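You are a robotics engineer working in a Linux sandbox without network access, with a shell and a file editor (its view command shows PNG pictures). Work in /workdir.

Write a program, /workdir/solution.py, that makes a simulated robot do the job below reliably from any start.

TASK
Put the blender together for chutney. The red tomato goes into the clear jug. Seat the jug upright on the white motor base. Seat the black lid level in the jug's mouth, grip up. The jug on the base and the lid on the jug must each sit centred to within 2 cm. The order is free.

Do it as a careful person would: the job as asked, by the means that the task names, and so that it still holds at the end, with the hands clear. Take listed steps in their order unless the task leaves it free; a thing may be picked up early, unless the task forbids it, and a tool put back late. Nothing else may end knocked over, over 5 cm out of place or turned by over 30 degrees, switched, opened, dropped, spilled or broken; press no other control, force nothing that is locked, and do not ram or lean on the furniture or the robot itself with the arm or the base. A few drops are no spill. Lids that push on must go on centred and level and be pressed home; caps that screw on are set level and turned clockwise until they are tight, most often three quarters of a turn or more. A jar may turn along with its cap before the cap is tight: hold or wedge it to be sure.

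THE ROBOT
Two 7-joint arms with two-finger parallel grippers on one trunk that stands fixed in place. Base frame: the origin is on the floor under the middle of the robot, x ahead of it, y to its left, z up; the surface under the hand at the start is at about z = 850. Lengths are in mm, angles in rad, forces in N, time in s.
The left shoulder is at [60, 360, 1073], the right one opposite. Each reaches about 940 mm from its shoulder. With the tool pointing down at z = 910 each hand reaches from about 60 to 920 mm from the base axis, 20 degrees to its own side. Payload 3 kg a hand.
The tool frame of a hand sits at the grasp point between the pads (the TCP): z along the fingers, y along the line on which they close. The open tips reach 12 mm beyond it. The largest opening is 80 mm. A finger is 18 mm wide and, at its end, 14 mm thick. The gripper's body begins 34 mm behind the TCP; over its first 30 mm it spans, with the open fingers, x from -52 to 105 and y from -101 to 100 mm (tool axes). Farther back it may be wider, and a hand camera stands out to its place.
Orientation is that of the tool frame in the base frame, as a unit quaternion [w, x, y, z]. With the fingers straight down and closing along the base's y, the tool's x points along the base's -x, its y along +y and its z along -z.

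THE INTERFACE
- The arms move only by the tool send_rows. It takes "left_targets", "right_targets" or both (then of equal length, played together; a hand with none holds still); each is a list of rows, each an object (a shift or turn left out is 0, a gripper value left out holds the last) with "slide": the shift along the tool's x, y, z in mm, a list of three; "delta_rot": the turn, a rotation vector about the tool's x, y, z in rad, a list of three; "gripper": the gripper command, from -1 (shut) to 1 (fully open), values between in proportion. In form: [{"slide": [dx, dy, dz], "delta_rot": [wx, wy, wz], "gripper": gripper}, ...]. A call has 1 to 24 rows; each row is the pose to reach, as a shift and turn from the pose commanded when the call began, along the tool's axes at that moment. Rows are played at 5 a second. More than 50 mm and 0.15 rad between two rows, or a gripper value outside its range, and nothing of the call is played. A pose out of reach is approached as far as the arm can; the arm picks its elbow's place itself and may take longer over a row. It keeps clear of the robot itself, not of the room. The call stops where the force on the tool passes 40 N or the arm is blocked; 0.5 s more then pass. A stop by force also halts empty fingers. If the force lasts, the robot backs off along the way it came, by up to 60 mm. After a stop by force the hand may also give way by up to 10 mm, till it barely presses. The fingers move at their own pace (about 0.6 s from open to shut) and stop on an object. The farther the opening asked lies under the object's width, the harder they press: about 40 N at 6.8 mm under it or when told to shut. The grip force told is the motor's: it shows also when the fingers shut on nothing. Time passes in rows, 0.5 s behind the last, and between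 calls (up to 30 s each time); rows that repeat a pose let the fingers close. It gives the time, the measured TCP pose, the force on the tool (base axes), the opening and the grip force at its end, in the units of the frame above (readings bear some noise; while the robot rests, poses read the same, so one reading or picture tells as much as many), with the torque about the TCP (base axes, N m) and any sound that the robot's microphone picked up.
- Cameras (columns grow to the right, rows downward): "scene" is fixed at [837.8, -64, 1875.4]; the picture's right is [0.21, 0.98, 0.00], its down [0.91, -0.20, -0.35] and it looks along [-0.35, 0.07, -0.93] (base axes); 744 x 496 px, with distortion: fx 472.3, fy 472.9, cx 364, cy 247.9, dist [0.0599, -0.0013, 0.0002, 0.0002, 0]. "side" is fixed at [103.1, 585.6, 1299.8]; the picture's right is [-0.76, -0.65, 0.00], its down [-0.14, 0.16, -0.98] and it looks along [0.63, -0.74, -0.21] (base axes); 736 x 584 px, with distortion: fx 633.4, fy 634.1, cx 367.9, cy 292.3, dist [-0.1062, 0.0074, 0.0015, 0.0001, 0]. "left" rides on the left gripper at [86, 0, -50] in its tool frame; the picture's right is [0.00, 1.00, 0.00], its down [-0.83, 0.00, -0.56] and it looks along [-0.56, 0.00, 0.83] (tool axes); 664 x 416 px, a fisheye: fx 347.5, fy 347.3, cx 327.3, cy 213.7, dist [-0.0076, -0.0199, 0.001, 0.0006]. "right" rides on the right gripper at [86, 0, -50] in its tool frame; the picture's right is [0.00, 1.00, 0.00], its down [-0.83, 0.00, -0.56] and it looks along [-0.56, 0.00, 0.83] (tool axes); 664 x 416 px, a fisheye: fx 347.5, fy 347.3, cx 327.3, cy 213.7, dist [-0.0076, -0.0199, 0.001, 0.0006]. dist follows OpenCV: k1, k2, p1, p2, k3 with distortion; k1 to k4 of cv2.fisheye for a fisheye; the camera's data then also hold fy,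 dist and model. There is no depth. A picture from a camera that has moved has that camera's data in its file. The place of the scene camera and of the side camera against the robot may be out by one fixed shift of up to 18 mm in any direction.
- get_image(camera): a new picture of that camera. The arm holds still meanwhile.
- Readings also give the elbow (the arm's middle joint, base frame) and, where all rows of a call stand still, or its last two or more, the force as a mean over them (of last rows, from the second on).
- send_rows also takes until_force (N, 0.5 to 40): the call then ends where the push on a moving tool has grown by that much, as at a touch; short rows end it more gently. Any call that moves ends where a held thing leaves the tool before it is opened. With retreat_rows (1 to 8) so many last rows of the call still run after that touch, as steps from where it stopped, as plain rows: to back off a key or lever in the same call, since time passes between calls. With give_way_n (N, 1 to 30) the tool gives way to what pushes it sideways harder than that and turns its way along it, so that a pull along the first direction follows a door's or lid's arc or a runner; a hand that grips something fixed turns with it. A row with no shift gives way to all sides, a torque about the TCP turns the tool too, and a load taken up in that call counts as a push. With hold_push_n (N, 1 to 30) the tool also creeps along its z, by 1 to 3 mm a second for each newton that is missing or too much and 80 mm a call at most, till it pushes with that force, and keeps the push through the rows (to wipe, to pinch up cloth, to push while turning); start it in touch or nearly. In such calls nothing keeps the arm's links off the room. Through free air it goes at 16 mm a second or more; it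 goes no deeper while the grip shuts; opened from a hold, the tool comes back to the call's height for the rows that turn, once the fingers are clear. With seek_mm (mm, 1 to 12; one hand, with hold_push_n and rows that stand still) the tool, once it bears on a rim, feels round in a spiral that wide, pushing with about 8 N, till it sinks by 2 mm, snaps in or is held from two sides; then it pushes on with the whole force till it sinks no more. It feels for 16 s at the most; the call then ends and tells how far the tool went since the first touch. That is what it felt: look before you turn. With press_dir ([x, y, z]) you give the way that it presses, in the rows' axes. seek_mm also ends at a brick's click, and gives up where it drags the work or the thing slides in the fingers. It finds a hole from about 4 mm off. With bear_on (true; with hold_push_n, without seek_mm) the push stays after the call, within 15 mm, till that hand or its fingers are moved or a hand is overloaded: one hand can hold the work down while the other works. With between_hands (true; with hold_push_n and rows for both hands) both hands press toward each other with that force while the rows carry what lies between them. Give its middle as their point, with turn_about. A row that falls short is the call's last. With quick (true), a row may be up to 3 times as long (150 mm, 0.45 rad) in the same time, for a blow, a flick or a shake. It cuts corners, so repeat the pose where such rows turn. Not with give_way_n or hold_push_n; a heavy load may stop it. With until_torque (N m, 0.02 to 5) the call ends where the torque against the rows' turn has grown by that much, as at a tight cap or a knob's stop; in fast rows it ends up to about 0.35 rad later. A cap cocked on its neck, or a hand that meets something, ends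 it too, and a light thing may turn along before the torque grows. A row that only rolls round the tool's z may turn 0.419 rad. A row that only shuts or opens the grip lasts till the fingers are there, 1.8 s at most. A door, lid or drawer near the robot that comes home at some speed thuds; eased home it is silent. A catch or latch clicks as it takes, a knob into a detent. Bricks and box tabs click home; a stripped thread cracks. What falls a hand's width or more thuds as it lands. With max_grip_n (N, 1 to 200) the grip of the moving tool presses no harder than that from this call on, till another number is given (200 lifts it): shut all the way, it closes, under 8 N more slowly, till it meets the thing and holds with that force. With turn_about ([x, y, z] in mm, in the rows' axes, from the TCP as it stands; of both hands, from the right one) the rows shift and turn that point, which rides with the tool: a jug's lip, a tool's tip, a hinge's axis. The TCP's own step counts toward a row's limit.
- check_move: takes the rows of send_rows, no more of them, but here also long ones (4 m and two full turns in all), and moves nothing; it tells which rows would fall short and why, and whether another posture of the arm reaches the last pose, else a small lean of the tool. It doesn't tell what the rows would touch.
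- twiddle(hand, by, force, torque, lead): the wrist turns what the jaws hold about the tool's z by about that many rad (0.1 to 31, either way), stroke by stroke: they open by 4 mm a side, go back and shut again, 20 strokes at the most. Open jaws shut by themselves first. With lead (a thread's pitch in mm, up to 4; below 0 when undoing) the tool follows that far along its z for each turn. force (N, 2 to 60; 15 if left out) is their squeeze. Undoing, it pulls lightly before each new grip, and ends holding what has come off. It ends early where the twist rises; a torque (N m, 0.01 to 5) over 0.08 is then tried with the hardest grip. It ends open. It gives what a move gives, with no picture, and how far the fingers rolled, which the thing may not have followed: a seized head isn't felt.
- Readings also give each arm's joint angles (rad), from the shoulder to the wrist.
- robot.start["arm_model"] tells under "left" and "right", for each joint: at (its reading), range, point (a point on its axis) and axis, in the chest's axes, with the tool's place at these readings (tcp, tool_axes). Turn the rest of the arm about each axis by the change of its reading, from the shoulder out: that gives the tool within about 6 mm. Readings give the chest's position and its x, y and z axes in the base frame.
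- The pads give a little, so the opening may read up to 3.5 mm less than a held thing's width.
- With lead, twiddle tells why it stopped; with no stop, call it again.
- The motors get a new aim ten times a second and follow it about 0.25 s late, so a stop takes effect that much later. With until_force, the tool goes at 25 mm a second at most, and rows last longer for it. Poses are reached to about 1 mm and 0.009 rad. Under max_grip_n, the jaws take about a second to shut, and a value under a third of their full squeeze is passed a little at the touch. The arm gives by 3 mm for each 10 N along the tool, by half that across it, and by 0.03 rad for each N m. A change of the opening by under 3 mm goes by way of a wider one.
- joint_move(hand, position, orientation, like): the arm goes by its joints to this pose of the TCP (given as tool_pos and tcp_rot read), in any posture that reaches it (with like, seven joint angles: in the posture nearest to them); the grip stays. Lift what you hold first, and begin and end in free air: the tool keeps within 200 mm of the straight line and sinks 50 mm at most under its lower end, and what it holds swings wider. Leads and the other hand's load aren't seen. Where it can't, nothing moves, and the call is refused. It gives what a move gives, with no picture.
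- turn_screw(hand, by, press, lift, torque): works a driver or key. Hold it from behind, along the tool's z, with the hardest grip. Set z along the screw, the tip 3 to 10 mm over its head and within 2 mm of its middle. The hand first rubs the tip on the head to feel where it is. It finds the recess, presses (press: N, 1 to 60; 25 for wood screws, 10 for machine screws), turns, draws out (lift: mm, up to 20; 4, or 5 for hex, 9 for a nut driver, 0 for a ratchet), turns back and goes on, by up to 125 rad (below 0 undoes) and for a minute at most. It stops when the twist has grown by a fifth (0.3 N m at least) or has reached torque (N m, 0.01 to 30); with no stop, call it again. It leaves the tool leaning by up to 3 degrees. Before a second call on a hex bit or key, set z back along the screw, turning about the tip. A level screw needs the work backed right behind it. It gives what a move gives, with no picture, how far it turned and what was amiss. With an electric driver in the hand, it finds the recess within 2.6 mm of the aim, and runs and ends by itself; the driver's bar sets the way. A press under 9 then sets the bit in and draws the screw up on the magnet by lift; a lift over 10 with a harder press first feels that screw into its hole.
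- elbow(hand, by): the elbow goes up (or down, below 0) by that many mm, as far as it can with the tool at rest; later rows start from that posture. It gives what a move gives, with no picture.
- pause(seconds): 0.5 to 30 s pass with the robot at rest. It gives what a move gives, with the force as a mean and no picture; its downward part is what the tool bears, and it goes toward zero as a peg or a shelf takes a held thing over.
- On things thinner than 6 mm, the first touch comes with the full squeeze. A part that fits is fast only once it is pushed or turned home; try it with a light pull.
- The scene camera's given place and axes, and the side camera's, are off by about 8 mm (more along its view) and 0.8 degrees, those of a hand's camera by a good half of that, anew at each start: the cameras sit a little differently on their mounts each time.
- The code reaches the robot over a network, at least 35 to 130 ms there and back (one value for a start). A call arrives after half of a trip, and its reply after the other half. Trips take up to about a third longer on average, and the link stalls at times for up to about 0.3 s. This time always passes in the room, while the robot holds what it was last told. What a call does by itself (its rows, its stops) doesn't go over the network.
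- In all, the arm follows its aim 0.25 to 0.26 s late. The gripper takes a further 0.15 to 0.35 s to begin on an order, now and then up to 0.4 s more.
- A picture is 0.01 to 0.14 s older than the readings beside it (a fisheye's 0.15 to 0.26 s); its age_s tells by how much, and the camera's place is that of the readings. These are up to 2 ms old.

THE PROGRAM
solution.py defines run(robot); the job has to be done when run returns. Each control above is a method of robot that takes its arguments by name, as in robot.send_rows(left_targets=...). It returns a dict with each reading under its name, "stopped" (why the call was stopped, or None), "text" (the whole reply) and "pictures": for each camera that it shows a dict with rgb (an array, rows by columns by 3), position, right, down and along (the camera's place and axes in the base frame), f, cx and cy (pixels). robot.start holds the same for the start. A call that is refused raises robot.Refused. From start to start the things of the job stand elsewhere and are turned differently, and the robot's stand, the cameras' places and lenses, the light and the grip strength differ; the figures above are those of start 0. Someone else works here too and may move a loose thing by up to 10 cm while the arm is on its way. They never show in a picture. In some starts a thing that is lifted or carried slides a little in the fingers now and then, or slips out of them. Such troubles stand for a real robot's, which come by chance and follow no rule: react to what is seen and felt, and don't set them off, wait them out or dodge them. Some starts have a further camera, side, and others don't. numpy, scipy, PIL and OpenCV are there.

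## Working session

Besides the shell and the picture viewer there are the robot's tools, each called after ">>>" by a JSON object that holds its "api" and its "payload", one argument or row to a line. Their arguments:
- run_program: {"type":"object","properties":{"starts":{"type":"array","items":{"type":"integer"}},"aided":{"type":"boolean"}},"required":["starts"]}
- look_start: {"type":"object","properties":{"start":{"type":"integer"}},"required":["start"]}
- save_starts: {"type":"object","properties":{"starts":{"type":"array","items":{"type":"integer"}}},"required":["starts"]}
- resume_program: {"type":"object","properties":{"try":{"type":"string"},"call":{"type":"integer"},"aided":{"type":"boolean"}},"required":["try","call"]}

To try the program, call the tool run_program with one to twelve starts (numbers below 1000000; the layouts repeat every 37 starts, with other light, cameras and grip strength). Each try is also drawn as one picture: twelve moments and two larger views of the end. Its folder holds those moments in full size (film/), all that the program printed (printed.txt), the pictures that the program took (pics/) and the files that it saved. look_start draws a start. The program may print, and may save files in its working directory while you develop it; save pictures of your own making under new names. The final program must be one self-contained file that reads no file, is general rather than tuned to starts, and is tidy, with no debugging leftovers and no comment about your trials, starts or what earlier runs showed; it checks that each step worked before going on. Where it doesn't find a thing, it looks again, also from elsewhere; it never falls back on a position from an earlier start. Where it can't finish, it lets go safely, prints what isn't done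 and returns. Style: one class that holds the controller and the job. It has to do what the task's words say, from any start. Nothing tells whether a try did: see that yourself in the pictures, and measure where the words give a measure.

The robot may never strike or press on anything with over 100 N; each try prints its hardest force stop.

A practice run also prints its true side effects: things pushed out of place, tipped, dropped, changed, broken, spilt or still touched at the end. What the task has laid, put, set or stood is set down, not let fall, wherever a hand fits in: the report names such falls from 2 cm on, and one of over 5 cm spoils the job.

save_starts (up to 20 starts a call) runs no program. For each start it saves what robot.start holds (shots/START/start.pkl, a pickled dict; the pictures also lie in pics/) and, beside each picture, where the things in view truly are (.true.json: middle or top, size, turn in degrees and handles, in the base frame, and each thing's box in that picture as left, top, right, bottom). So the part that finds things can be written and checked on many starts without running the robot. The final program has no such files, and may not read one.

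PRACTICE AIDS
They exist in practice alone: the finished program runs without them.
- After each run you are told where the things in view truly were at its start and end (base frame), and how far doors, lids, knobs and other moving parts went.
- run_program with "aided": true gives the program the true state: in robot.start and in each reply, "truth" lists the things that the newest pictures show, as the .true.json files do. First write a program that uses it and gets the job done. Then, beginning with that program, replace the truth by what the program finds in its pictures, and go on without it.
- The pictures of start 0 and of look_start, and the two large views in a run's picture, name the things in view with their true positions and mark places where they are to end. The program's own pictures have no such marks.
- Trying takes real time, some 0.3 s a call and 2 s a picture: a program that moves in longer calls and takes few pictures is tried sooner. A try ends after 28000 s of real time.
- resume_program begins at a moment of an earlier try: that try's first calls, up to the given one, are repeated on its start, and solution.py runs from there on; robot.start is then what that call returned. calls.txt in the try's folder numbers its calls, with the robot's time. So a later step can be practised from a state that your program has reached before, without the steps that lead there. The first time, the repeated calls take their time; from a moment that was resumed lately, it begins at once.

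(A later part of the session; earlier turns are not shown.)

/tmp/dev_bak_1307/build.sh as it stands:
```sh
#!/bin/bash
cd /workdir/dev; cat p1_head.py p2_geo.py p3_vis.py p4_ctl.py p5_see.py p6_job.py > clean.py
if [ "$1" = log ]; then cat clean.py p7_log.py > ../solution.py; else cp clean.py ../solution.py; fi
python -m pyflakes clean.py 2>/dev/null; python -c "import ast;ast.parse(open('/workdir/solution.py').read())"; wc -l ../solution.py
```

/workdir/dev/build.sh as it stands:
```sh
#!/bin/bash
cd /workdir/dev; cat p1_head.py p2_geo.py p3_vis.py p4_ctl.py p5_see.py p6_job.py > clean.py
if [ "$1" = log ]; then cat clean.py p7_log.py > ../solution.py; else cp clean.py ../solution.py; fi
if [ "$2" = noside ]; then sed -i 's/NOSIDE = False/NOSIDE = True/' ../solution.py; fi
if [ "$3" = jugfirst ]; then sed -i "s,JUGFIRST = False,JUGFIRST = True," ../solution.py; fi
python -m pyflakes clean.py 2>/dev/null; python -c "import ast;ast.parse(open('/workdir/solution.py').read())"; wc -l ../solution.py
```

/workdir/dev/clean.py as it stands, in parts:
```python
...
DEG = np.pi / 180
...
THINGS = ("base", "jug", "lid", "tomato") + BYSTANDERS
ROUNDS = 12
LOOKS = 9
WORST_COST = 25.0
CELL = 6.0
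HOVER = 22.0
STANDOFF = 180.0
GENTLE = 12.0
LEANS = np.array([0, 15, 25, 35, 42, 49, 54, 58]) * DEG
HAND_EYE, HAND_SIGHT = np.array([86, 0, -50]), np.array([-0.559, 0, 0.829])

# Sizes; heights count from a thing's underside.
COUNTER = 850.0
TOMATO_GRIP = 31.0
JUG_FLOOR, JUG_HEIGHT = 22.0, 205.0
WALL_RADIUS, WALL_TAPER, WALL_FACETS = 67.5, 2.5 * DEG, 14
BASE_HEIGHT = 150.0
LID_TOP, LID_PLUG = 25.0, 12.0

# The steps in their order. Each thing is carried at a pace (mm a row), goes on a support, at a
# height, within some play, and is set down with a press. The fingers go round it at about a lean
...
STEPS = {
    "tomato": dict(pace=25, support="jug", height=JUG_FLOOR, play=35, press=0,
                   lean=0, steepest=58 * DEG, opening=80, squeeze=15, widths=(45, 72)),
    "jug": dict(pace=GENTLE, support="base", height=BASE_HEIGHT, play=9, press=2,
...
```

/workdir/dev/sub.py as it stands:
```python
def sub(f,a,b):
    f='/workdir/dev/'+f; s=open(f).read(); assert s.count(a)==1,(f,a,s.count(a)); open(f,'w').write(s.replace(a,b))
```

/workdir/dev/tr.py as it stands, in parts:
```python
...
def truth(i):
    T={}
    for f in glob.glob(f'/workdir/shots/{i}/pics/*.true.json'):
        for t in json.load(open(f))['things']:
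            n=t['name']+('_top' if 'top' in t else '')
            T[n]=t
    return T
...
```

```bash
cd /workdir/runs; grep -n -v "send_\|pause" 030_start1/log.txt | cut -c1-200 | sed -n 30,110p
```

```text
36:  track jug left False m0.08 
37:  find jug 2 views (array([634.,   2., 850.]), True) 1.1s [630.9   3.  850. ] tilt[-0.  0.] ERR [0.9 1.  0. ] [-0.  0.]
38:    #18 joint l t46 [ 756.9  189.8 1191.7] [60.  34.7  0. ] F[0.2, 0.5, 0.4] op80.0  
39:    #19 pic 5 left
40:  track tomato left True m1.00 [782.3 233.4 850. ] tilt[ 0. -0.] ERR [-1.7  0.4 -0. ] [ 0. -0.]
41:NOPLAN tomato
42:    #20 joint l t49 [ 459.7  341.9 1319.7] [-179.9   -0.2   -0.1] F[0.5, -0.7, 0.6] op80.0  
43:    #21 joint r t54 [ 854.4 -243.7 1226.7] [ 0.1 35.  -0.1] F[-0.8, -0.1, 0.4] op80.1  
44:    #22 pic 6 right
45:  track base right True m1.00 [ 902.6 -244.3  850. ] tilt[ 0. -0.] ERR [-0.4  0.7 -0. ] [ 0. -0.]
46:PLAN jug right cost 0.3 [-28.6  42.   -2.5] -> [11.4 42.  -2.5] 0.5s
47:    #23 joint r t57 [ 638.8   76.7 1257.2] [-28.8  41.9  -2.4] F[0.6, -1.0, -0.4] op80.1  
49:    #25 pic 7 right
50:  track base right False m0.57 
51:  track lid right True m0.97 [ 683.2 -226.3  849.9] tilt[-0. -0.] ERR [ 0.2  0.7 -0.1] truetilt 0
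52:  track jug right True m0.81 [630.8   2.7 850. ] tilt[-0.  0.] ERR [0.8 0.7 0. ] [-0.  0.]
55:    #28 pic 8 right
56:  track base right False m0.00 
57:  track lid right True m0.88 [ 683.1 -226.4  849.9] tilt[-0. -0.] ERR [ 0.1  0.6 -0.1] truetilt 0
58:  track jug right True m0.91 [630.7   2.6 850. ] tilt[-0.  0.] ERR [0.7 0.6 0. ] [-0.  0.]
61:    #31 pic 9 right
62:  track base right False m0.00 
63:  track lid right True m0.81 [ 683.1 -226.5  849.9] tilt[-0. -0.] ERR [ 0.1  0.5 -0.1] truetilt 0
64:  track jug right True m0.87 [630.7   2.7 850. ] tilt[-0.  0.] ERR [0.7 0.7 0. ] [-0.  0.]
67:    #34 pic 10 right
68:  watch m0.91 (stay 0.91) [632.3   6.5 879.2] tilt[-0.5 -0.7] ERR [0.2 1.3 0.2] [-0.2 -0.1]
69:    #35 pic 11 right
70:  watch m0.91 (stay 0.91) [632.4   6.5 879. ] tilt[-0.5 -0.7] ERR [ 0.2  1.3 -0. ] [-0.2 -0.1]
72:    #37 pic 12 right
73:  watch m0.91 (stay 0.91) [632.3   4.1 879.8] tilt[-0.2 -0.1] ERR [ 0.3  1.1 -0.2] [-0.2 -0.1]
75:    #39 pic 13 right
76:  watch m0.92 (stay 0.92) [629.6   1.8 880.4] tilt[0.1 0.2] ERR [ 0.8  0.8 -0.6] [-0.2  0.2]
79:    #42 pic 14 right
80:  track base right True m0.77 [ 902.8 -244.1  850.1] tilt[0. 0.] ERR [-0.2  0.9  0.1] [0. 0.]
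81:    #43 pic 15 right
82:  watch m0.87 (stay 0.87) [ 751.8 -113.6 1031.2] tilt[ 0.3 -0.3] ERR [ 0.9  1.4 -0.8] [-0.  -0.3]
84:    #45 pic 16 right
85:  watch m0.77 (stay 0.77) [ 906.1 -244.6 1031.7] tilt[-0.2  0.5] ERR [ 1.3  1.6 -0.3] [-0.5 -0.1]
87:    #47 pic 17 right
88:  watch m0.74 (stay 0.74) [ 902.5 -244.2 1022.1] tilt[-0.2  0.2] ERR [ 0.5  0.8 -0.9] [-0.2  0.2]
95:    #54 pic 18 right
96:  watch m0.77 (stay 0.77) [ 902.8 -244.2  999.8] tilt[-0.6  0.2] ERR [ 0.7  0.8 -0.2] [-0.3  0.2]
102:    #60 joint r t118 [ 798.  -244.1 1353.6] [-0.1 49.9  0. ] F[-1.2, 0.2, 0.5] op79.6  
103:    #61 pic 19 right
104:  track jug right True m0.87 [ 903.2 -245.   999.4] tilt[-0.1  0.1] ERR [ 0.2  0.  -0.6] [-0.1  0.1]
105:    #62 joint r t123 [ 460.1 -342.1 1319.8] [180.   0.  -0.] F[0.9, -0.7, 0.9] op79.6  
106:    #63 joint l t127 [ 738.1  207.8 1331.5] [29.8 35.2 -0.1] F[-0.4, 0.2, 0.3] op80.0  
107:    #64 pic 20 left
108:  track tomato left True m1.00 [783.  233.5 850. ] tilt[ 0. -0.] ERR [-1.   0.5 -0. ] [ 0. -0.]
109:NOPLAN tomato
110:SETBACK no hand can bring the tomato to its place
111:    #65 joint l t128 [ 738.1  207.9 1331.2] [29.8 35.1 -0.2] F[-0.2, -1.4, 0.5] op80.0  
112:    #66 pic 21 left
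113:  track tomato left True m1.00 [783.3 233.6 850. ] tilt[ 0. -0.] ERR [-0.7  0.6 -0. ] [ 0. -0.]
114:NOPLAN tomato
115:SETBACK no hand can bring the tomato to its place
116:    #67 joint l t129 [ 739.   208.3 1331.5] [29.8 35.1 -0.2] F[0.0, 0.6, -0.2] op80.0  
117:    #68 pic 22 left
118:  track tomato left True m1.00 [783.4 233.6 850. ] tilt[ 0. -0.] ERR [-0.6  0.6 -0. ] [ 0. -0.]
119:NOPLAN tomato
120:SETBACK no hand can bring the tomato to its place
121:    #69 joint l t130 [ 739.   208.2 1331.4] [29.8 35.1 -0.2] F[0.2, -0.4, 0.5] op80.0  
122:    #70 pic 23 left
123:  track tomato left True m1.00 [783.5 233.7 850. ] tilt[ 0. -0.] ERR [-0.5  0.7 -0. ] [ 0. -0.]
124:NOPLAN tomato
125:SETBACK no hand can bring the tomato to its place
126:    #71 joint l t131 [ 739.1  208.2 1331.4] [29.8 35.1 -0.2] F[0.1, 0.3, -0.4] op80.0  
127:    #72 pic 24 left
128:  track tomato left True m1.00 [783.6 233.7 850. ] tilt[ 0. -0.] ERR [-0.4  0.7 -0. ] [ 0. -0.]
129:NOPLAN tomato
130:SETBACK no hand can bring the tomato to its place
131:    #73 joint l t132 [ 739.   208.2 1331.4] [29.8 35.1 -0.2] F[0.5, 0.0, -0.9] op80.0  
132:    #74 pic 25 left
133:  track tomato left True m1.00 [783.7 233.8 850. ] tilt[ 0. -0.] ERR [-0.3  0.8 -0. ] [ 0. -0.]
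134:NOPLAN tomato
135:SETBACK no hand can bring the tomato to its place
136:    #75 joint l t133 [ 739.   208.2 1331.4] [29.8 35.1 -0.2] F[0.1, -0.4, -1.2] op80.0  
137:    #76 pic 26 left
138:  track tomato left True m1.00 [783.8 233.8 850. ] tilt[ 0. -0.] ERR [-0.2  0.8 -0. ] [ 0. -0.]
139:NOPLAN tomato
140:SETBACK no hand can bring the tomato to its place
```

```bash
cd /workdir/dev; cat t20.py; echo ------; cat t27.py; echo -----; cat t28.py; nproc
```

```text
import sys,pickle,time,multiprocessing as mp
from clean import *
from tr import truth
np.set_printoptions(suppress=True,linewidth=200,precision=1)
class R: pass
def work(i):
    r=R(); r.start=pickle.load(open(f'/workdir/shots/{i}/start.pkl','rb'))
    if 'noside' in sys.argv: r.start['pictures'].pop('side',None)
    j=BlenderJob(r); s=f'{i}: '
    for n in THINGS:
        if not j.find(n,j.views)[1]: s+=f'MISS {n} '
    if not all(n in j.things for n in THINGS[:4]): return s
    if 'noplan' in sys.argv: return s
    for n in STEPS:
        t=time.time()
        try: p=j.choose(n)
        except RuntimeError: s+=f'| {n} NONE '; continue
        ro=p['route']; s+=f"| {n} {p['hand'][0]} c{p['cost']:.1f} {ro[2,3:5]/DEG} {ro[-1,3:5]/DEG} up{ro[4,2]-ro[5,2]:.0f} {time.time()-t:.1f}s "
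        if n=='jug': j.expect('jug',j.seat('jug'),turn(Z,ro[-1,3]-ro[2,3])@j.things['jug']['axes'])
    return s
if __name__=='__main__':
    cv2.setNumThreads(1)
    with mp.Pool(2) as p:
        for s in p.imap(work,[int(a) for a in sys.argv[1:] if a.isdigit()]): print(s,flush=True)
------
import sys,pickle,time,os,multiprocessing as mp
from clean import *
from diag import explain
np.set_printoptions(suppress=True,linewidth=200,precision=0)
class R: pass
def make(i):
    r=R(); r.start=pickle.load(open(f'/workdir/shots/{i}/start.pkl','rb'))
    j=BlenderJob(r); f=f'/tmp/things{i}.pkl'
    if not os.path.exists(f):
        for n in THINGS: j.find(n,j.views)
        pickle.dump((j.things,j.belief),open(f,'wb'))
    j.things,j.belief=pickle.load(open(f,'rb')); j.reading=dict(j.reading); return j
def park(j,h):
    p=j.plan_visit([h],j.berth(h)[None],np.zeros(1)); j.reading[h+'_joint angles']=p['joints']; return p['cost']
def work(i):
    j=make(i); s=f'{i}: park {[round(float(park(j,h)),1) for h in HANDS]}'
    for n in STEPS:
        t=time.time()
        try: p=j.choose(n); require(p,'')
        except RuntimeError: s+=f'\n   {n} NONE '; continue
        ro=p['route']; o=f"{n} {p['hand'][0]} c{p['cost']:.1f} {ro[2,3:5]/DEG}>{ro[-1,3:5]/DEG} "
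        s+=('\n   '+o+explain(j,n,p)) if p['cost']>1.9 else ' | '+o
        if n=='jug':
            j.expect('jug',j.seat('jug'),turn(Z,ro[-1,3]-ro[2,3])@j.things['jug']['axes']); s+='h%d'%(np.arctan2(*j.things['jug']['axes'][1::-1,0])/DEG)
        if n!='lid': j.expect('tomato',j.seat('tomato'),UPRIGHT)
    return s
if __name__=='__main__':
    cv2.setNumThreads(1)
    with mp.Pool(2) as p:
        for s in p.imap(work,[int(a) for a in sys.argv[1:] if a.isdigit()]): print(s,flush=True)
-----
"""synthetic layouts: t28.py first last  (seeds); seeds %4==3 use the turned stand"""
import sys,pickle,time,os,multiprocessing as mp
from clean import *
from diag import explain
from t27 import make,park
np.set_printoptions(suppress=True,linewidth=200,precision=0)
BOX=dict(base=(775,940,-280,-130),jug=(540,725,-92,106),lid=(559,683,-294,-94),tomato=(522,784,96,265))
RAD=dict(base=90,jug=70,lid=74,tomato=32)
def layout(seed):
    g=np.random.default_rng(seed); rot=seed%4==3
    while True:
        P={n:np.array([g.uniform(*b[:2]),g.uniform(*b[2:])]) for n,b in BOX.items()}
        if rot: P['base']=np.array([g.uniform(765,830),g.uniform(-280,-220)]); P['lid']=np.array([g.uniform(565,620),g.uniform(-260,-190)])
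        m=g.choice(['lid','lid','jug','tomato','none'])
        if m!='none': P[m]=P[m]+g.uniform(50,100)*heading(g.uniform(0,6.3))[:2]
        ok=all(np.linalg.norm(P[a]-P[b])>RAD[a]+RAD[b]+24 for a in P for b in P if a<b)
        ok&=all(np.linalg.norm(P['jug']+[100,0]-P[a])>RAD[a]+40 for a in P if a!='jug')
        ok&=all(np.linalg.norm(P[a]-[901,135])>RAD[a]+110 for a in P) and np.linalg.norm(P['jug']+[100,0]-[901,135])>130
        ok&=all(P[a][0]>480+RAD[a]*.8 and -345+RAD[a]*.6<P[a][1]<275 for a in P)
        if ok: return P,rot,m
def work(seed):
    P,rot,m=layout(seed); j=make(36 if rot else 32)
    for n,p in P.items():
        f=np.array([*p,850.]); ax=UPRIGHT
        if rot: ax=turn(Z,-45*DEG); f=ax@(f+[0,50,0])
        j.expect(n,f,ax)
    s=f"{seed} {'rot' if rot else 'std'} {m} "+' '.join(f'{n}{p}' for n,p in P.items()); bad=False
    for h in HANDS: park(j,h)
    order=list(STEPS)
    if j.choose('tomato') is None: order=['jug','tomato','lid']; s+=' JUGFIRST'; bad=True
    for n in order:
        try:
            p=j.choose(n); require(p,''); ro=p['route']
            if p['cost']>7: s+=f"\n   {n} {p['hand'][0]} c{p['cost']:.1f} {ro[2,3:5]/DEG}>{ro[-1,3:5]/DEG} "+explain(j,n,p); bad=True
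        except RuntimeError: s+=f'\n   {n} NONE '; bad=True; ro=np.zeros((6,6))
        if n=='jug': j.expect('jug',j.seat('jug'),turn(Z,ro[-1,3]-ro[2,3])@j.things['jug']['axes'])
        if n=='tomato' or n=='jug' and order[0]=='tomato': j.expect('tomato',j.seat('tomato'),UPRIGHT)
    return s if bad else None
if __name__=='__main__':
    cv2.setNumThreads(1)
    seeds=range(int(sys.argv[1]),int(sys.argv[2])) if len(sys.argv)==3 else [int(a) for a in sys.argv[2:]]
    with mp.Pool(2) as p:
        for s in p.imap(work,seeds):
            if s: print(s,flush=True)
2
```

```bash
cd /workdir/dev; export OMP_NUM_THREADS=1; ./build.sh log; time timeout 550 python t28.py 0 160 2>&1 | cut -c1-260
```

```text
1240 ../solution.py
1 std tomato base[ 859. -137.] jug[567.  96.] lid[ 598. -209.] tomato[741. 114.] JUGFIRST
27 rot none base[ 787. -234.] jug[590.  64.] lid[ 598. -252.] tomato[757. 101.] JUGFIRST
41 std tomato base[ 884. -260.] jug[615.  23.] lid[ 568. -268.] tomato[743. 142.]
   tomato l c7.4 [195.   0.]>[195.   0.] swing: gap97 oth313 h278 hand57 arm11 sl88 q4_99 route: gap4 oth214 h65 hand163 arm-12 sl85 q4_100
46 std none base[ 914. -279.] jug[574.  34.] lid[ 618. -194.] tomato[700. 105.]
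   tomato l c9.4 [270.  42.]>[250.   0.] swing: gap91 oth363 h295 hand44 arm6 sl59 q4_160 route: gap5 oth206 h30 hand109 arm30 sl26 q4_160
70 std tomato base[ 851. -203.] jug[555. 101.] lid[ 596. -242.] tomato[744. 113.] JUGFIRST
92 std tomato base[ 939. -130.] jug[582.  48.] lid[ 572. -274.] tomato[652. 164.]
   lid NONE 
real	9m10.013s
user	0m0.351s
sys	0m0.048s
```

```bash
cd /workdir/dev; cat tr.py; python - <<'E'
from tr import truth
import numpy as np
out=[]
for i in range(37):
    try: T=truth(i)
    except Exception as e: print(i,e); continue
    if i==0: print(T.keys())
    b=T.get('base')
    if b is not None:
        b=np.array(b if not isinstance(b,dict) else b.get('top',b.get('centre')))
        out.append((round(float(np.hypot(b[0]-60,b[1]+360))),i,b[:2].tolist()))
print(sorted(out))
E
```

```text
import json,pickle,numpy as np,glob
def truth(i):
    T={}
    for f in glob.glob(f'/workdir/shots/{i}/pics/*.true.json'):
        for t in json.load(open(f))['things']:
            n=t['name']+('_top' if 'top' in t else '')
            T[n]=t
    return T
if __name__=='__main__':
  for i in range(40):
    T=truth(i); s=pickle.load(open(f'shots/{i}/start.pkl','rb'))
    j=T['blender jug']; r=T["blender jug's rim_top"]['top']; h=j['handles'][0]
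    ha=np.degrees(np.arctan2(h[1]-r[1],h[0]-r[0]))
    b=T["blender's base_top"]; d=T.get('blender speed dial',{}).get('centre',[0,0,0])
    f=lambda v:' '.join('%5d'%x for x in v)
    print('%2d'%i,'tom',f(T['tomato']['centre']),'%d'%T['tomato']['top_z'],'|jug',f(r),'%4d'%ha,'%d'%np.hypot(h[1]-r[1],h[0]-r[0]),f(j['size']),'|lid',f(T['blender lid']['centre']),f(T['blender lid']['size']),'|base',f(b['top']),'%4d'%np.degrees(np.arctan2(d[1]-b['top'][1],d[0]-b['top'][0])),len(s['pictures']))
dict_keys(['tomato', 'blender jug_top', 'blender jug', "blender's base_top", 'blender lid', "blender jug's rim_top", 'blender drive', 'blender speed dial'])
[]
```

```bash
cd /workdir/dev; python - <<'E'
from tr import truth
import numpy as np
out=[]
for i in range(37):
    T=truth(i)
    b=np.array(T["blender's base_top"]['top'])
    out.append((round(float(np.hypot(b[0]-60,b[1]+360))),i,b[:2].astype(int).tolist()))
print(sorted(out))
E
```

```text
[(474, 18, [393, -697]), (477, 27, [417, -677]), (510, 36, [420, -721]), (720, 21, [775, -273]), (746, 30, [799, -257]), (761, 8, [813, -249]), (766, 7, [817, -246]), (767, 14, [819, -249]), (787, 31, [835, -223]), (789, 24, [834, -208]), (791, 6, [848, -294]), (792, 33, [847, -267]), (793, 0, [831, -173]), (796, 3, [839, -195]), (798, 22, [848, -235]), (799, 9, [850, -238]), (801, 17, [854, -252]), (802, 16, [853, -240]), (805, 23, [854, -228]), (807, 10, [853, -212]), (810, 28, [858, -219]), (811, 12, [840, -137]), (811, 32, [862, -240]), (817, 2, [873, -278]), (819, 5, [873, -262]), (824, 26, [865, -184]), (835, 4, [881, -206]), (836, 35, [872, -160]), (838, 13, [875, -165]), (841, 11, [895, -257]), (844, 29, [890, -208]), (847, 25, [893, -205]), (851, 1, [903, -245]), (854, 20, [883, -131]), (878, 19, [926, -214]), (894, 15, [938, -194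]), (901, 34, [955, -253])]
```

```bash
cd /workdir/dev; python3 - <<'E'
from sub import sub
sub('p1_head.py', '''height=JUG_FLOOR, play=35, press=0,
''', '''height=JUG_FLOOR, play=35,
''')
sub('p1_head.py', '''ROUNDS = 12
LOOKS = 9
WORST_COST = 25.0
CELL = 6.0
HOVER = 22.0
STANDOFF = 180.0
GENTLE = 12.0
LEANS = np.array([0, 15, 25, 35, 42, 49, 54, 58]) * DEG
HAND_EYE, HAND_SIGHT = np.array([86, 0, -50]), np.array([-0.559, 0, 0.829])
''', '''HAND_EYE, HAND_SIGHT = np.array([86, 0, -50]), np.array([-0.559, 0, 0.829])
LEANS = np.array([0, 15, 25, 35, 42, 49, 54, 58]) * DEG

ROUNDS = 12         # steps that may be begun, repeats included
LOOKS = 9           # looks for a thing before giving up
WORST_COST = 25.0   # plans that cost more are not used
CELL = 6.0          # spacing of the places tried in a search
HOVER = 22.0        # height over its seat at which a thing is lined up
STANDOFF = 180.0    # distance from the seat at which seat and grip are checked
GENTLE = 12.0       # mm a row near things
''')
E
./build.sh; cp clean.py old/clean_031.py; awk 'length>120' ../solution.py; grep -n -i "start\b\|trial\|debug\|log\b\|truth\|open(" ../solution.py
```

```text
1180 ../solution.py
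286:    layers = dict(dark=-np.log(np.maximum(red, other)), red=1 - other / red,
287:                  tint=cv2.GaussianBlur(np.log((green + blue) / (2 * red)), (0, 0), 1.2))
307:        start, step = shape[leg.astype(int)], np.diff(shape, axis=0)[leg.astype(int)]
308:        middles, tangents = (start + share[:, None] * step)[:, :2] @ [X, Z], step[:, :2] @ [X, Z]
310:        return middles + (start + share[:, None] * step)[:, 2:] * ways, ways, tangents
453:        self.robot, self.reading = robot, robot.start
454:        self.cameras = list(robot.start["pictures"])
460:        chest, chest_axes = np.array(robot.start["chest position"]), np.array(robot.start["chest axes"])
462:            model = robot.start["arm_model"][hand]
472:        self.views = [self.view_of(camera, picture) for camera, picture in robot.start["pictures"].items()]
531:        start = self.pose(hand)
532:        way = goal - start
534:        return start, way
539:            start, way = self.span(hand, goal)
543:            stopped = self.send(hand, start + np.outer(np.cumsum(pace) / pace.sum() / pieces, way))
554:            start, way = self.span(hand, goal)
557:            if self.send(hand, start + np.outer(shares, way), until_force=3.5):
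689:        """Parks the other hand and swings to the start of a plan."""
```

>>> {"api": "run_program", "payload": {
  "starts": [236,237,238,239,240,241,242,243,244,245,246,247]
}}

```text
start 236: the program ran to its end; ended at 198 s after 109 calls; force stops 0; side effects: none; picture: runs/031_start236/film.png
truly, at the start (base frame, mm): tomato middle [531.0, 214.0, 876.0]; blender jug top [609.0, 39.0, 872.0], turned 0.0 degrees; blender jug middle [634.0, 39.0, 953.0], turned 0.0 degrees; blender's base top [819.0, -249.0, 1000.0], turned -32.0 degrees; blender lid middle [611.0, -221.0, 869.0], turned -86.0 degrees; blender jug's rim top [609.0, 39.0, 1055.0], turned 90.0 degrees; kettle lid middle [901.0, 135.0, 1065.0], turned to -0.0 degrees (shut 0.0, open 82.0); kitchen scale tare button middle [594.0, 345.0, 869.0], slid to -0.0 (shut 0.0, open 2.0)
truly, at the end (base frame, mm): tomato middle [825.0, -250.0, 1048.0]; blender jug top [819.0, -250.0, 1022.0], turned 12.0 degrees; blender jug middle [843.0, -244.0, 1103.0], turned 12.0 degrees; blender's base top [819.0, -249.0, 1000.0], turned -32.0 degrees; blender lid middle [819.0, -252.0, 1212.0], turned -85.0 degrees; blender jug's rim top [819.0, -250.0, 1205.0], turned 102.0 degrees
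truly, parts that move: kettle lid turns from 0 (shut) to 82 (open) degrees: -0 at the start, -0 to -0 on the way, -0 at the end; kitchen scale tare button slides from 0 (shut) to 2 (open) mm: -0 at the start, -0 to -0 on the way, -0 at the end; kettle switch turns from 0 (shut) to 14 (open) degrees: 0 at the start, 0 to 0 on the way, 0 at the end; timer dial turns from 0 (shut) to 355 (open) degrees: 0 at the start, 0 to 0 on the way, 0 at the end; blender speed dial turns from 0 (shut) to 120 (open) degrees: 0 at the start, 0 to 0 on the way, 0 at the end; blender drive turns from 0 (shut) to 180 (open) degrees: -0 at the start, -0 to -0 on the way, 0 at the end
The blender is put together.

start 237: the program ran to its end; ended at 200 s after 111 calls; force stops 0; side effects: none; picture: runs/031_start237/film.png
truly, at the start (base frame, mm): tomato middle [782.0, 219.0, 876.0]; blender jug top [723.0, 11.0, 872.0], turned 0.0 degrees; blender jug middle [748.0, 11.0, 953.0], turned 0.0 degrees; blender's base top [938.0, -194.0, 1000.0], turned -98.0 degrees; blender lid middle [655.0, -269.0, 869.0], turned -102.0 degrees; blender jug's rim top [723.0, 11.0, 1055.0], turned 90.0 degrees
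truly, at the end (base frame, mm): tomato middle [939.0, -190.0, 1048.0]; blender jug top [938.0, -194.0, 1022.0], turned 30.0 degrees; blender jug middle [959.0, -181.0, 1103.0], turned 30.0 degrees; blender's base top [938.0, -194.0, 1000.0], turned -98.0 degrees; blender lid middle [937.0, -193.0, 1212.0], turned -2.0 degrees; blender jug's rim top [938.0, -194.0, 1205.0], turned 120.0 degrees
truly, parts that move: kettle lid turns from 0 (shut) to 82 (open) degrees: -0 at the start, -0 to -0 on the way, -0 at the end; kettle switch turns from 0 (shut) to 14 (open) degrees: 0 at the start, 0 to 0 on the way, 0 at the end; timer dial turns from 0 (shut) to 355 (open) degrees: 0 at the start, 0 to 0 on the way, 0 at the end; kitchen scale tare button slides from 0 (shut) to 2 (open) mm: -0 at the start, -0 to -0 on the way, -0 at the end; blender speed dial turns from 0 (shut) to 120 (open) degrees: 0 at the start, 0 to 0 on the way, 0 at the end; blender drive turns from 0 (shut) to 180 (open) degrees: -0 at the start, -0 to -0 on the way, -0 at the end
The blender is put together.

start 238: the program ran to its end; ended at 206 s after 116 calls; force stops 0; side effects: none; picture: runs/031_start238/film.png
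truly, at the start (base frame, mm): tomato middle [522.0, 178.0, 876.0]; blender jug top [600.0, 61.0, 872.0], turned 0.0 degrees; blender jug middle [625.0, 61.0, 953.0], turned 0.0 degrees; blender's base top [853.0, -240.0, 1000.0], turned -117.0 degrees; blender lid middle [584.0, -182.0, 869.0], turned 119.0 degrees; blender jug's rim top [600.0, 61.0, 1055.0], turned 90.0 degrees
truly, at the end (base frame, mm): tomato middle [859.0, -230.0, 1048.0]; blender jug top [853.0, -241.0, 1022.0], turned 21.0 degrees; blender jug middle [876.0, -232.0, 1103.0], turned 21.0 degrees; blender's base top [853.0, -240.0, 1000.0], turned -117.0 degrees; blender lid middle [853.0, -244.0, 1212.0], turned 119.0 degrees; blender jug's rim top [853.0, -241.0, 1205.0], turned 111.0 degrees
truly, parts that move: kitchen scale tare button slides from 0 (shut) to 2 (open) mm: -0 at the start, -0 to -0 on the way, -0 at the end; kettle lid turns from 0 (shut) to 82 (open) degrees: -0 at the start, -0 to -0 on the way, -0 at the end; kettle switch turns from 0 (shut) to 14 (open) degrees: 0 at the start, 0 to 0 on the way, 0 at the end; timer dial turns from 0 (shut) to 355 (open) degrees: 0 at the start, 0 to 0 on the way, 0 at the end; blender drive turns from 0 (shut) to 180 (open) degrees: 0.5 at the start, 0.5 to 0.5 on the way, 0.5 at the end; blender speed dial turns from 0 (shut) to 120 (open) degrees: 0 at the start, 0 to 0 on the way, 0 at the end
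The blender is put together.

start 239: the program ran to its end; ended at 265 s after 148 calls; force stops 0; side effects: none; picture: runs/031_start239/film.png
truly, at the start (base frame, mm): tomato middle [618.0, 96.0, 876.0]; blender jug top [551.0, -92.0, 872.0], turned 0.0 degrees; blender jug middle [576.0, -92.0, 953.0], turned 0.0 degrees; blender's base top [854.0, -252.0, 1000.0], turned -100.0 degrees; blender lid middle [566.0, -270.0, 869.0], turned -70.0 degrees; blender jug's rim top [551.0, -92.0, 1055.0], turned 90.0 degrees; kitchen scale tare button middle [594.0, 295.0, 869.0], slid to -0.0 (shut 0.0, open 2.0); kettle lid middle [901.0, 85.0, 1065.0], turned to -0.0 degrees (shut 0.0, open 82.0)
truly, at the end (base frame, mm): tomato middle [854.0, -255.0, 1048.0]; blender jug top [854.0, -252.0, 1022.0], turned -93.0 degrees; blender jug middle [853.0, -277.0, 1103.0], turned -93.0 degrees; blender's base top [854.0, -252.0, 1000.0], turned -100.0 degrees; blender lid middle [853.0, -255.0, 1212.0], turned -66.0 degrees; blender jug's rim top [854.0, -252.0, 1205.0], turned -3.0 degrees
truly, parts that move: kitchen scale tare button slides from 0 (shut) to 2 (open) mm: -0 at the start, -0 to -0 on the way, -0 at the end; kettle lid turns from 0 (shut) to 82 (open) degrees: -0 at the start, -0 to -0 on the way, -0 at the end; kettle switch turns from 0 (shut) to 14 (open) degrees: 0 at the start, 0 to 0 on the way, 0 at the end; blender speed dial turns from 0 (shut) to 120 (open) degrees: 0 at the start, 0 to 0 on the way, 0 at the end; timer dial turns from 0 (shut) to 355 (open) degrees: 0 at the start, 0 to 0 on the way, 0 at the end; blender drive turns from 0 (shut) to 180 (open) degrees: -0 at the start, -0 to -0 on the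 way, 0 at the end
Setback: the jug slipped out of the fingers.
The blender is put together.

start 240: the program ran to its end; ended at 204 s after 110 calls; force stops 0; side effects: none; picture: runs/031_start240/film.png
truly, at the start (base frame, mm): tomato middle [697.0, -339.0, 876.0]; blender jug top [421.0, -387.0, 872.0], turned -45.0 degrees; blender jug middle [439.0, -405.0, 953.0], turned -45.0 degrees; blender's base top [393.0, -697.0, 1000.0], turned -28.0 degrees; blender lid middle [286.0, -525.0, 869.0], turned 136.0 degrees; blender jug's rim top [421.0, -388.0, 1055.0], turned 45.0 degrees; blender drive middle [393.0, -697.0, 996.0], turned to -0.0 degrees (shut 0.0, open 180.0); blender plug middle [543.0, -925.0, 1160.0], turned -135.0 degrees
truly, at the end (base frame, mm): tomato middle [396.0, -700.0, 1048.0]; blender jug top [392.0, -697.0, 1022.0], turned -34.0 degrees; blender jug middle [413.0, -711.0, 1103.0], turned -34.0 degrees; blender's base top [393.0, -697.0, 1000.0], turned -28.0 degrees; blender lid middle [394.0, -695.0, 1212.0], turned 137.0 degrees; blender jug's rim top [392.0, -697.0, 1205.0], turned 56.0 degrees; kettle lid middle [767.0, -506.0, 1065.0], turned to -0.0 degrees (shut 0.0, open 82.0)
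truly, parts that move: blender drive turns from 0 (shut) to 180 (open) degrees: -0 at the start, -0 to -0 on the way, -0 at the end; kettle lid turns from 0 (shut) to 82 (open) degrees: -0 at the start, -0 to -0 on the way, -0 at the end; kettle switch turns from 0 (shut) to 14 (open) degrees: 0 at the start, 0 to 0 on the way, 0 at the end; timer dial turns from 0 (shut) to 355 (open) degrees: 0 at the start, 0 to 0 on the way, 0 at the end; kitchen scale tare button slides from 0 (shut) to 2 (open) mm: -0 at the start, -0 to -0 on the way, -0 at the end; blender speed dial turns from 0 (shut) to 120 (open) degrees: 0 at the start, 0 to 0 on the way, 0 at the end
The blender is put together.

start 241: the program ran to its end; ended at 260 s after 152 calls; force stops 0; side effects: none; picture: runs/031_start241/film.png
truly, at the start (base frame, mm): tomato middle [698.0, 184.0, 876.0]; blender jug top [674.0, -15.0, 872.0], turned 0.0 degrees; blender jug middle [699.0, -15.0, 953.0], turned 0.0 degrees; blender's base top [930.0, -216.0, 1000.0], turned 6.0 degrees; blender lid middle [569.0, -270.0, 869.0], turned -180.0 degrees; blender jug's rim top [674.0, -15.0, 1055.0], turned 90.0 degrees
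truly, at the end (base frame, mm): tomato middle [930.0, -217.0, 1048.0]; blender jug top [929.0, -216.0, 1022.0], turned 31.0 degrees; blender jug middle [950.0, -203.0, 1103.0], turned 31.0 degrees; blender's base top [930.0, -216.0, 1000.0], turned 6.0 degrees; blender lid middle [928.0, -218.0, 1212.0], turned -140.0 degrees; blender jug's rim top [929.0, -216.0, 1205.0], turned 121.0 degrees
truly, parts that move: kettle lid turns from 0 (shut) to 82 (open) degrees: -0 at the start, -0 to -0 on the way, -0 at the end; kettle switch turns from 0 (shut) to 14 (open) degrees: 0 at the start, 0 to 0 on the way, 0 at the end; kitchen scale tare button slides from 0 (shut) to 2 (open) mm: -0 at the start, -0 to -0 on the way, -0 at the end; timer dial turns from 0 (shut) to 355 (open) degrees: 0 at the start, 0 to 0 on the way, 0 at the end; blender speed dial turns from 0 (shut) to 120 (open) degrees: 0 at the start, 0 to 0 on the way, 0 at the end; blender drive turns from 0 (shut) to 180 (open) degrees: -4.9 at the start, -4.9 to -4.9 on the way, -4.9 at the end
Setback: the jug slipped out of the fingers.
The blender is put together.

start 242: the program ran to its end; ended at 307 s after 173 calls; force stops 0; side effects: none; picture: runs/031_start242/film.png
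truly, at the start (base frame, mm): tomato middle [644.0, 187.0, 876.0]; blender jug top [614.0, 61.0, 872.0], turned 0.0 degrees; blender jug middle [639.0, 61.0, 953.0], turned 0.0 degrees; blender's base top [883.0, -131.0, 1000.0], turned 7.0 degrees; blender lid middle [605.0, -224.0, 869.0], turned -85.0 degrees; blender jug's rim top [614.0, 61.0, 1055.0], turned 90.0 degrees
truly, at the end (base frame, mm): tomato middle [892.0, -112.0, 1053.0]; blender jug top [883.0, -132.0, 1022.0], turned 20.0 degrees; blender jug middle [906.0, -123.0, 1103.0], turned 20.0 degrees; blender's base top [883.0, -131.0, 1000.0], turned 7.0 degrees; blender lid middle [885.0, -131.0, 1212.0], turned 1.0 degrees; blender jug's rim top [883.0, -132.0, 1205.0], turned 110.0 degrees
truly, parts that move: kettle lid turns from 0 (shut) to 82 (open) degrees: -0 at the start, -0 to -0 on the way, -0 at the end; kitchen scale tare button slides from 0 (shut) to 2 (open) mm: -0 at the start, -0 to -0 on the way, -0 at the end; kettle switch turns from 0 (shut) to 14 (open) degrees: 0 at the start, 0 to 0 on the way, 0 at the end; timer dial turns from 0 (shut) to 355 (open) degrees: 0 at the start, 0 to 0 on the way, 0 at the end; blender speed dial turns from 0 (shut) to 120 (open) degrees: 0 at the start, 0 to 0 on the way, 0 at the end; blender drive turns from 0 (shut) to 180 (open) degrees: -0 at the start, -0 to -0 on the way, 0 at the end
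Setback: the lid slipped out of the fingers.
Setback: the lid slipped out of the fingers.
Setback: the lid slipped out of the fingers.
The blender is put together.

start 243: the program ran to its end; ended at 209 s after 111 calls; force stops 0; side effects: none; picture: runs/031_start243/film.png
truly, at the start (base frame, mm): tomato middle [691.0, 199.0, 876.0]; blender jug top [575.0, 57.0, 872.0], turned 0.0 degrees; blender jug middle [600.0, 57.0, 953.0], turned 0.0 degrees; blender's base top [775.0, -273.0, 1000.0], turned 97.0 degrees; blender lid middle [564.0, -142.0, 869.0], turned -111.0 degrees; blender jug's rim top [575.0, 57.0, 1055.0], turned 90.0 degrees
truly, at the end (base frame, mm): tomato middle [778.0, -271.0, 1048.0]; blender jug top [775.0, -273.0, 1022.0], turned -110.0 degrees; blender jug middle [767.0, -296.0, 1103.0], turned -110.0 degrees; blender's base top [775.0, -273.0, 1000.0], turned 97.0 degrees; blender lid middle [777.0, -270.0, 1212.0], turned -111.0 degrees; blender jug's rim top [775.0, -273.0, 1205.0], turned -20.0 degrees
truly, parts that move: kettle lid turns from 0 (shut) to 82 (open) degrees: -0 at the start, -0 to -0 on the way, -0 at the end; kettle switch turns from 0 (shut) to 14 (open) degrees: 0 at the start, 0 to 0 on the way, 0 at the end; kitchen scale tare button slides from 0 (shut) to 2 (open) mm: -0 at the start, -0 to -0 on the way, -0 at the end; timer dial turns from 0 (shut) to 355 (open) degrees: 0 at the start, 0 to 0 on the way, 0 at the end; blender drive turns from 0 (shut) to 180 (open) degrees: -0.1 at the start, -0.1 to -0.1 on the way, -0.1 at the end; blender speed dial turns from 0 (shut) to 120 (open) degrees: 0 at the start, 0 to 0 on the way, 0 at the end
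The blender is put together.

start 244: the program ran to its end; ended at 203 s after 112 calls; force stops 0; side effects: none; picture: runs/031_start244/film.png
truly, at the start (base frame, mm): tomato middle [672.0, 115.0, 876.0]; blender jug top [564.0, -88.0, 872.0], turned 0.0 degrees; blender jug middle [589.0, -88.0, 953.0], turned 0.0 degrees; blender's base top [848.0, -235.0, 1000.0], turned -5.0 degrees; blender lid middle [597.0, -277.0, 869.0], turned -110.0 degrees; blender jug's rim top [564.0, -88.0, 1055.0], turned 90.0 degrees; blender speed dial middle [756.0, -228.0, 935.0], turned to 0.0 degrees (shut 0.0, open 120.0); blender drive middle [848.0, -235.0, 996.0], turned to -0.0 degrees (shut 0.0, open 180.0)
truly, at the end (base frame, mm): tomato middle [849.0, -237.0, 1048.0]; blender jug top [848.0, -235.0, 1022.0], turned 20.0 degrees; blender jug middle [871.0, -227.0, 1103.0], turned 20.0 degrees; blender's base top [848.0, -235.0, 1000.0], turned -5.0 degrees; blender lid middle [848.0, -235.0, 1212.0], turned -106.0 degrees; blender jug's rim top [848.0, -235.0, 1205.0], turned 110.0 degrees
truly, parts that move: blender speed dial turns from 0 (shut) to 120 (open) degrees: 0 at the start, 0 to 0 on the way, 0 at the end; blender drive turns from 0 (shut) to 180 (open) degrees: -0 at the start, -0 to -0 on the way, -0 at the end; kettle lid turns from 0 (shut) to 82 (open) degrees: -0 at the start, -0 to -0 on the way, -0 at the end; kettle switch turns from 0 (shut) to 14 (open) degrees: 0 at the start, 0 to 0 on the way, 0 at the end; kitchen scale tare button slides from 0 (shut) to 2 (open) mm: -0 at the start, -0 to -0 on the way, -0 at the end; timer dial turns from 0 (shut) to 355 (open) degrees: 0 at the start, 0 to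 0 on the way, 0 at the end
The blender is put together.

start 245: the program ran to its end; ended at 215 s after 116 calls; force stops 0; side effects: none; picture: runs/031_start245/film.png
truly, at the start (base frame, mm): tomato middle [619.0, 249.0, 876.0]; blender jug top [627.0, 106.0, 872.0], turned 0.0 degrees; blender jug middle [652.0, 106.0, 953.0], turned 0.0 degrees; blender's base top [854.0, -228.0, 1000.0], turned 71.0 degrees; blender lid middle [583.0, -191.0, 869.0], turned -53.0 degrees; blender jug's rim top [627.0, 106.0, 1055.0], turned 90.0 degrees; kettle lid middle [901.0, 135.0, 1065.0], turned to -0.0 degrees (shut 0.0, open 82.0); kitchen scale tare button middle [594.0, 345.0, 869.0], slid to -0.0 (shut 0.0, open 2.0); blender drive middle [854.0, -228.0, 996.0], turned to -0.0 degrees (shut 0.0, open 180.0)
truly, at the end (base frame, mm): tomato middle [859.0, -224.0, 1048.0]; blender jug top [854.0, -228.0, 1022.0], turned 10.0 degrees; blender jug middle [879.0, -224.0, 1103.0], turned 10.0 degrees; blender's base top [854.0, -228.0, 1000.0], turned 71.0 degrees; blender lid middle [853.0, -228.0, 1212.0], turned -46.0 degrees; blender jug's rim top [854.0, -228.0, 1205.0], turned 100.0 degrees
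truly, parts that move: kettle lid turns from 0 (shut) to 82 (open) degrees: -0 at the start, -0 to -0 on the way, -0 at the end; kitchen scale tare button slides from 0 (shut) to 2 (open) mm: -0 at the start, -0 to -0 on the way, -0 at the end; blender drive turns from 0 (shut) to 180 (open) degrees: -0 at the start, -0 to -0 on the way, -0 at the end; kettle switch turns from 0 (shut) to 14 (open) degrees: 0 at the start, 0 to 0 on the way, 0 at the end; timer dial turns from 0 (shut) to 355 (open) degrees: 0 at the start, 0 to 0 on the way, 0 at the end; blender speed dial turns from 0 (shut) to 120 (open) degrees: 0 at the start, 0 to 0 on the way, 0 at the end
The blender is put together.

start 246: the program ran to its end; ended at 211 s after 117 calls; force stops 0; side effects: none; picture: runs/031_start246/film.png
truly, at the start (base frame, mm): tomato middle [537.0, 216.0, 876.0]; blender jug top [605.0, 5.0, 872.0], turned 0.0 degrees; blender jug middle [630.0, 5.0, 953.0], turned 0.0 degrees; blender's base top [834.0, -208.0, 1000.0], turned 25.0 degrees; blender lid middle [608.0, -227.0, 869.0], turned 150.0 degrees; blender jug's rim top [605.0, 5.0, 1055.0], turned 90.0 degrees; blender drive middle [834.0, -208.0, 996.0], turned to -0.0 degrees (shut 0.0, open 180.0); blender speed dial middle [750.0, -247.0, 935.0], turned to 0.0 degrees (shut 0.0, open 120.0); blender middle [834.0, -208.0, 925.0], turned -65.0 degrees
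truly, at the end (base frame, mm): tomato middle [833.0, -209.0, 1048.0]; blender jug top [834.0, -208.0, 1022.0], turned 20.0 degrees; blender jug middle [857.0, -200.0, 1103.0], turned 20.0 degrees; blender's base top [834.0, -208.0, 1000.0], turned 25.0 degrees; blender lid middle [834.0, -212.0, 1212.0], turned 150.0 degrees; blender jug's rim top [834.0, -208.0, 1205.0], turned 110.0 degrees
truly, parts that move: blender drive turns from 0 (shut) to 180 (open) degrees: -0 at the start, -0 to -0 on the way, 0 at the end; blender speed dial turns from 0 (shut) to 120 (open) degrees: 0 at the start, 0 to 0 on the way, 0 at the end; kitchen scale tare button slides from 0 (shut) to 2 (open) mm: -0 at the start, -0 to -0 on the way, -0 at the end; kettle lid turns from 0 (shut) to 82 (open) degrees: -0 at the start, -0 to -0 on the way, -0 at the end; kettle switch turns from 0 (shut) to 14 (open) degrees: 0 at the start, 0 to 0 on the way, 0 at the end; timer dial turns from 0 (shut) to 355 (open) degrees: 0 at the start, 0 to 0 on the way, 0 at the end
The blender is put together.

start 247: the program ran to its end; ended at 218 s after 123 calls; force stops 0; side effects: none; picture: runs/031_start247/film.png
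truly, at the start (base frame, mm): tomato middle [719.0, 196.0, 876.0]; blender jug top [610.0, 21.0, 872.0], turned 0.0 degrees; blender jug middle [635.0, 21.0, 953.0], turned 0.0 degrees; blender's base top [893.0, -205.0, 1000.0], turned 95.0 degrees; blender lid middle [581.0, -200.0, 869.0], turned -168.0 degrees; blender jug's rim top [610.0, 21.0, 1055.0], turned 90.0 degrees
truly, at the end (base frame, mm): tomato middle [898.0, -201.0, 1048.0]; blender jug top [894.0, -205.0, 1022.0], turned 25.0 degrees; blender jug middle [916.0, -194.0, 1103.0], turned 25.0 degrees; blender's base top [893.0, -205.0, 1000.0], turned 95.0 degrees; blender lid middle [893.0, -208.0, 1212.0], turned -159.0 degrees; blender jug's rim top [894.0, -205.0, 1205.0], turned 115.0 degrees
truly, parts that move: kettle lid turns from 0 (shut) to 82 (open) degrees: -0 at the start, -0 to -0 on the way, -0 at the end; kettle switch turns from 0 (shut) to 14 (open) degrees: 0 at the start, 0 to 0 on the way, 0 at the end; kitchen scale tare button slides from 0 (shut) to 2 (open) mm: -0 at the start, -0 to -0 on the way, -0 at the end; timer dial turns from 0 (shut) to 355 (open) degrees: 0 at the start, 0 to 0 on the way, 0 at the end; blender drive turns from 0 (shut) to 180 (open) degrees: -0 at the start, -0 to -0 on the way, 0 at the end; blender speed dial turns from 0 (shut) to 120 (open) degrees: 0 at the start, 0 to 0 on the way, 0 at the end
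The blender is put together.
```

```bash
cd /workdir/runs/031_start242; ls; ls pics | wc -l; sed -n 85,175p calls.txt | cut -c1-220
```

```text
calls.txt
film
film.png
pics
printed.txt
solution.py
106
85 165.7 s send_rows
86 167.4 s send_rows
87 169.0 s joint_move
88 169.1 s get_image
89 171.2 s joint_move
90 171.3 s get_image
91 173.3 s send_rows
92 176.9 s send_rows
93 176.9 s get_image
94 178.7 s send_rows
95 182.2 s send_rows
96 184.0 s send_rows
97 184.1 s get_image
98 185.7 s send_rows
99 188.0 s send_rows
100 189.6 s send_rows
101 194.4 s send_rows
102 196.3 s send_rows
103 198.1 s send_rows
104 199.3 s joint_move
105 199.3 s get_image
106 201.1 s joint_move
107 201.1 s get_image
108 203.1 s send_rows
109 206.7 s send_rows
110 206.8 s get_image
111 208.6 s send_rows
112 212.1 s send_rows
113 213.9 s send_rows
114 214.0 s get_image
115 215.6 s send_rows
116 217.9 s send_rows
117 218.0 s get_image
118 218.1 s get_image
119 219.9 s send_rows
120 220.0 s get_image
121 222.2 s send_rows
122 223.7 s send_rows
123 227.3 s send_rows
124 229.3 s send_rows
125 230.8 s send_rows
126 232.9 s joint_move
127 233.0 s get_image
128 235.1 s joint_move
129 235.2 s get_image
130 237.6 s joint_move
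131 237.7 s get_image
132 239.7 s send_rows
133 243.2 s send_rows
134 243.3 s get_image
135 245.1 s send_rows
136 248.6 s send_rows
137 250.3 s send_rows
138 250.4 s get_image
139 252.2 s send_rows
140 254.6 s send_rows
141 254.7 s get_image
142 254.8 s get_image
143 259.4 s send_rows
144 262.8 s send_rows
145 262.9 s get_image
146 267.5 s send_rows
147 267.5 s get_image
148 269.5 s send_rows
149 269.6 s get_image
150 272.9 s send_rows
151 274.4 s pause
152 275.6 s send_rows
153 277.1 s pause
154 278.3 s send_rows
155 279.9 s pause
156 281.1 s send_rows
157 282.6 s pause
158 282.7 s get_image
159 284.3 s pause
160 285.4 s send_rows
161 287.0 s pause
162 288.2 s send_rows
163 289.7 s pause
164 290.9 s send_rows
165 292.5 s pause
166 293.6 s send_rows
167 295.2 s pause
168 296.8 s send_rows
169 298.8 s send_rows
170 300.7 s send_rows
171 303.4 s joint_move
172 303.5 s get_image
173 306.6 s joint_move
```

View /workdir/runs/031_start242/film.png

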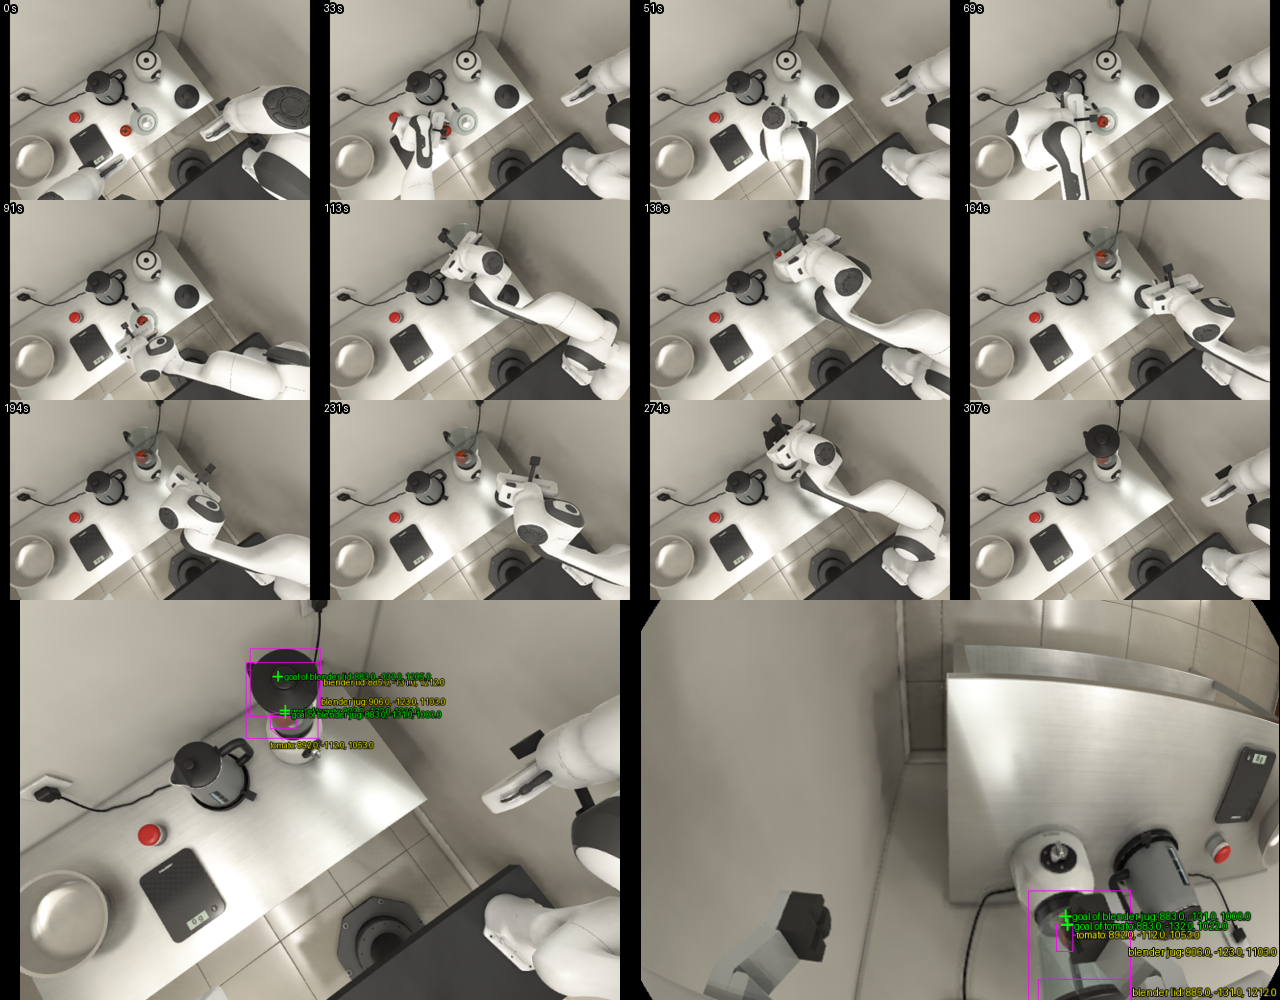

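```bash
cd /workdir/dev; ./build.sh log
```

```text
1241 ../solution.py
```

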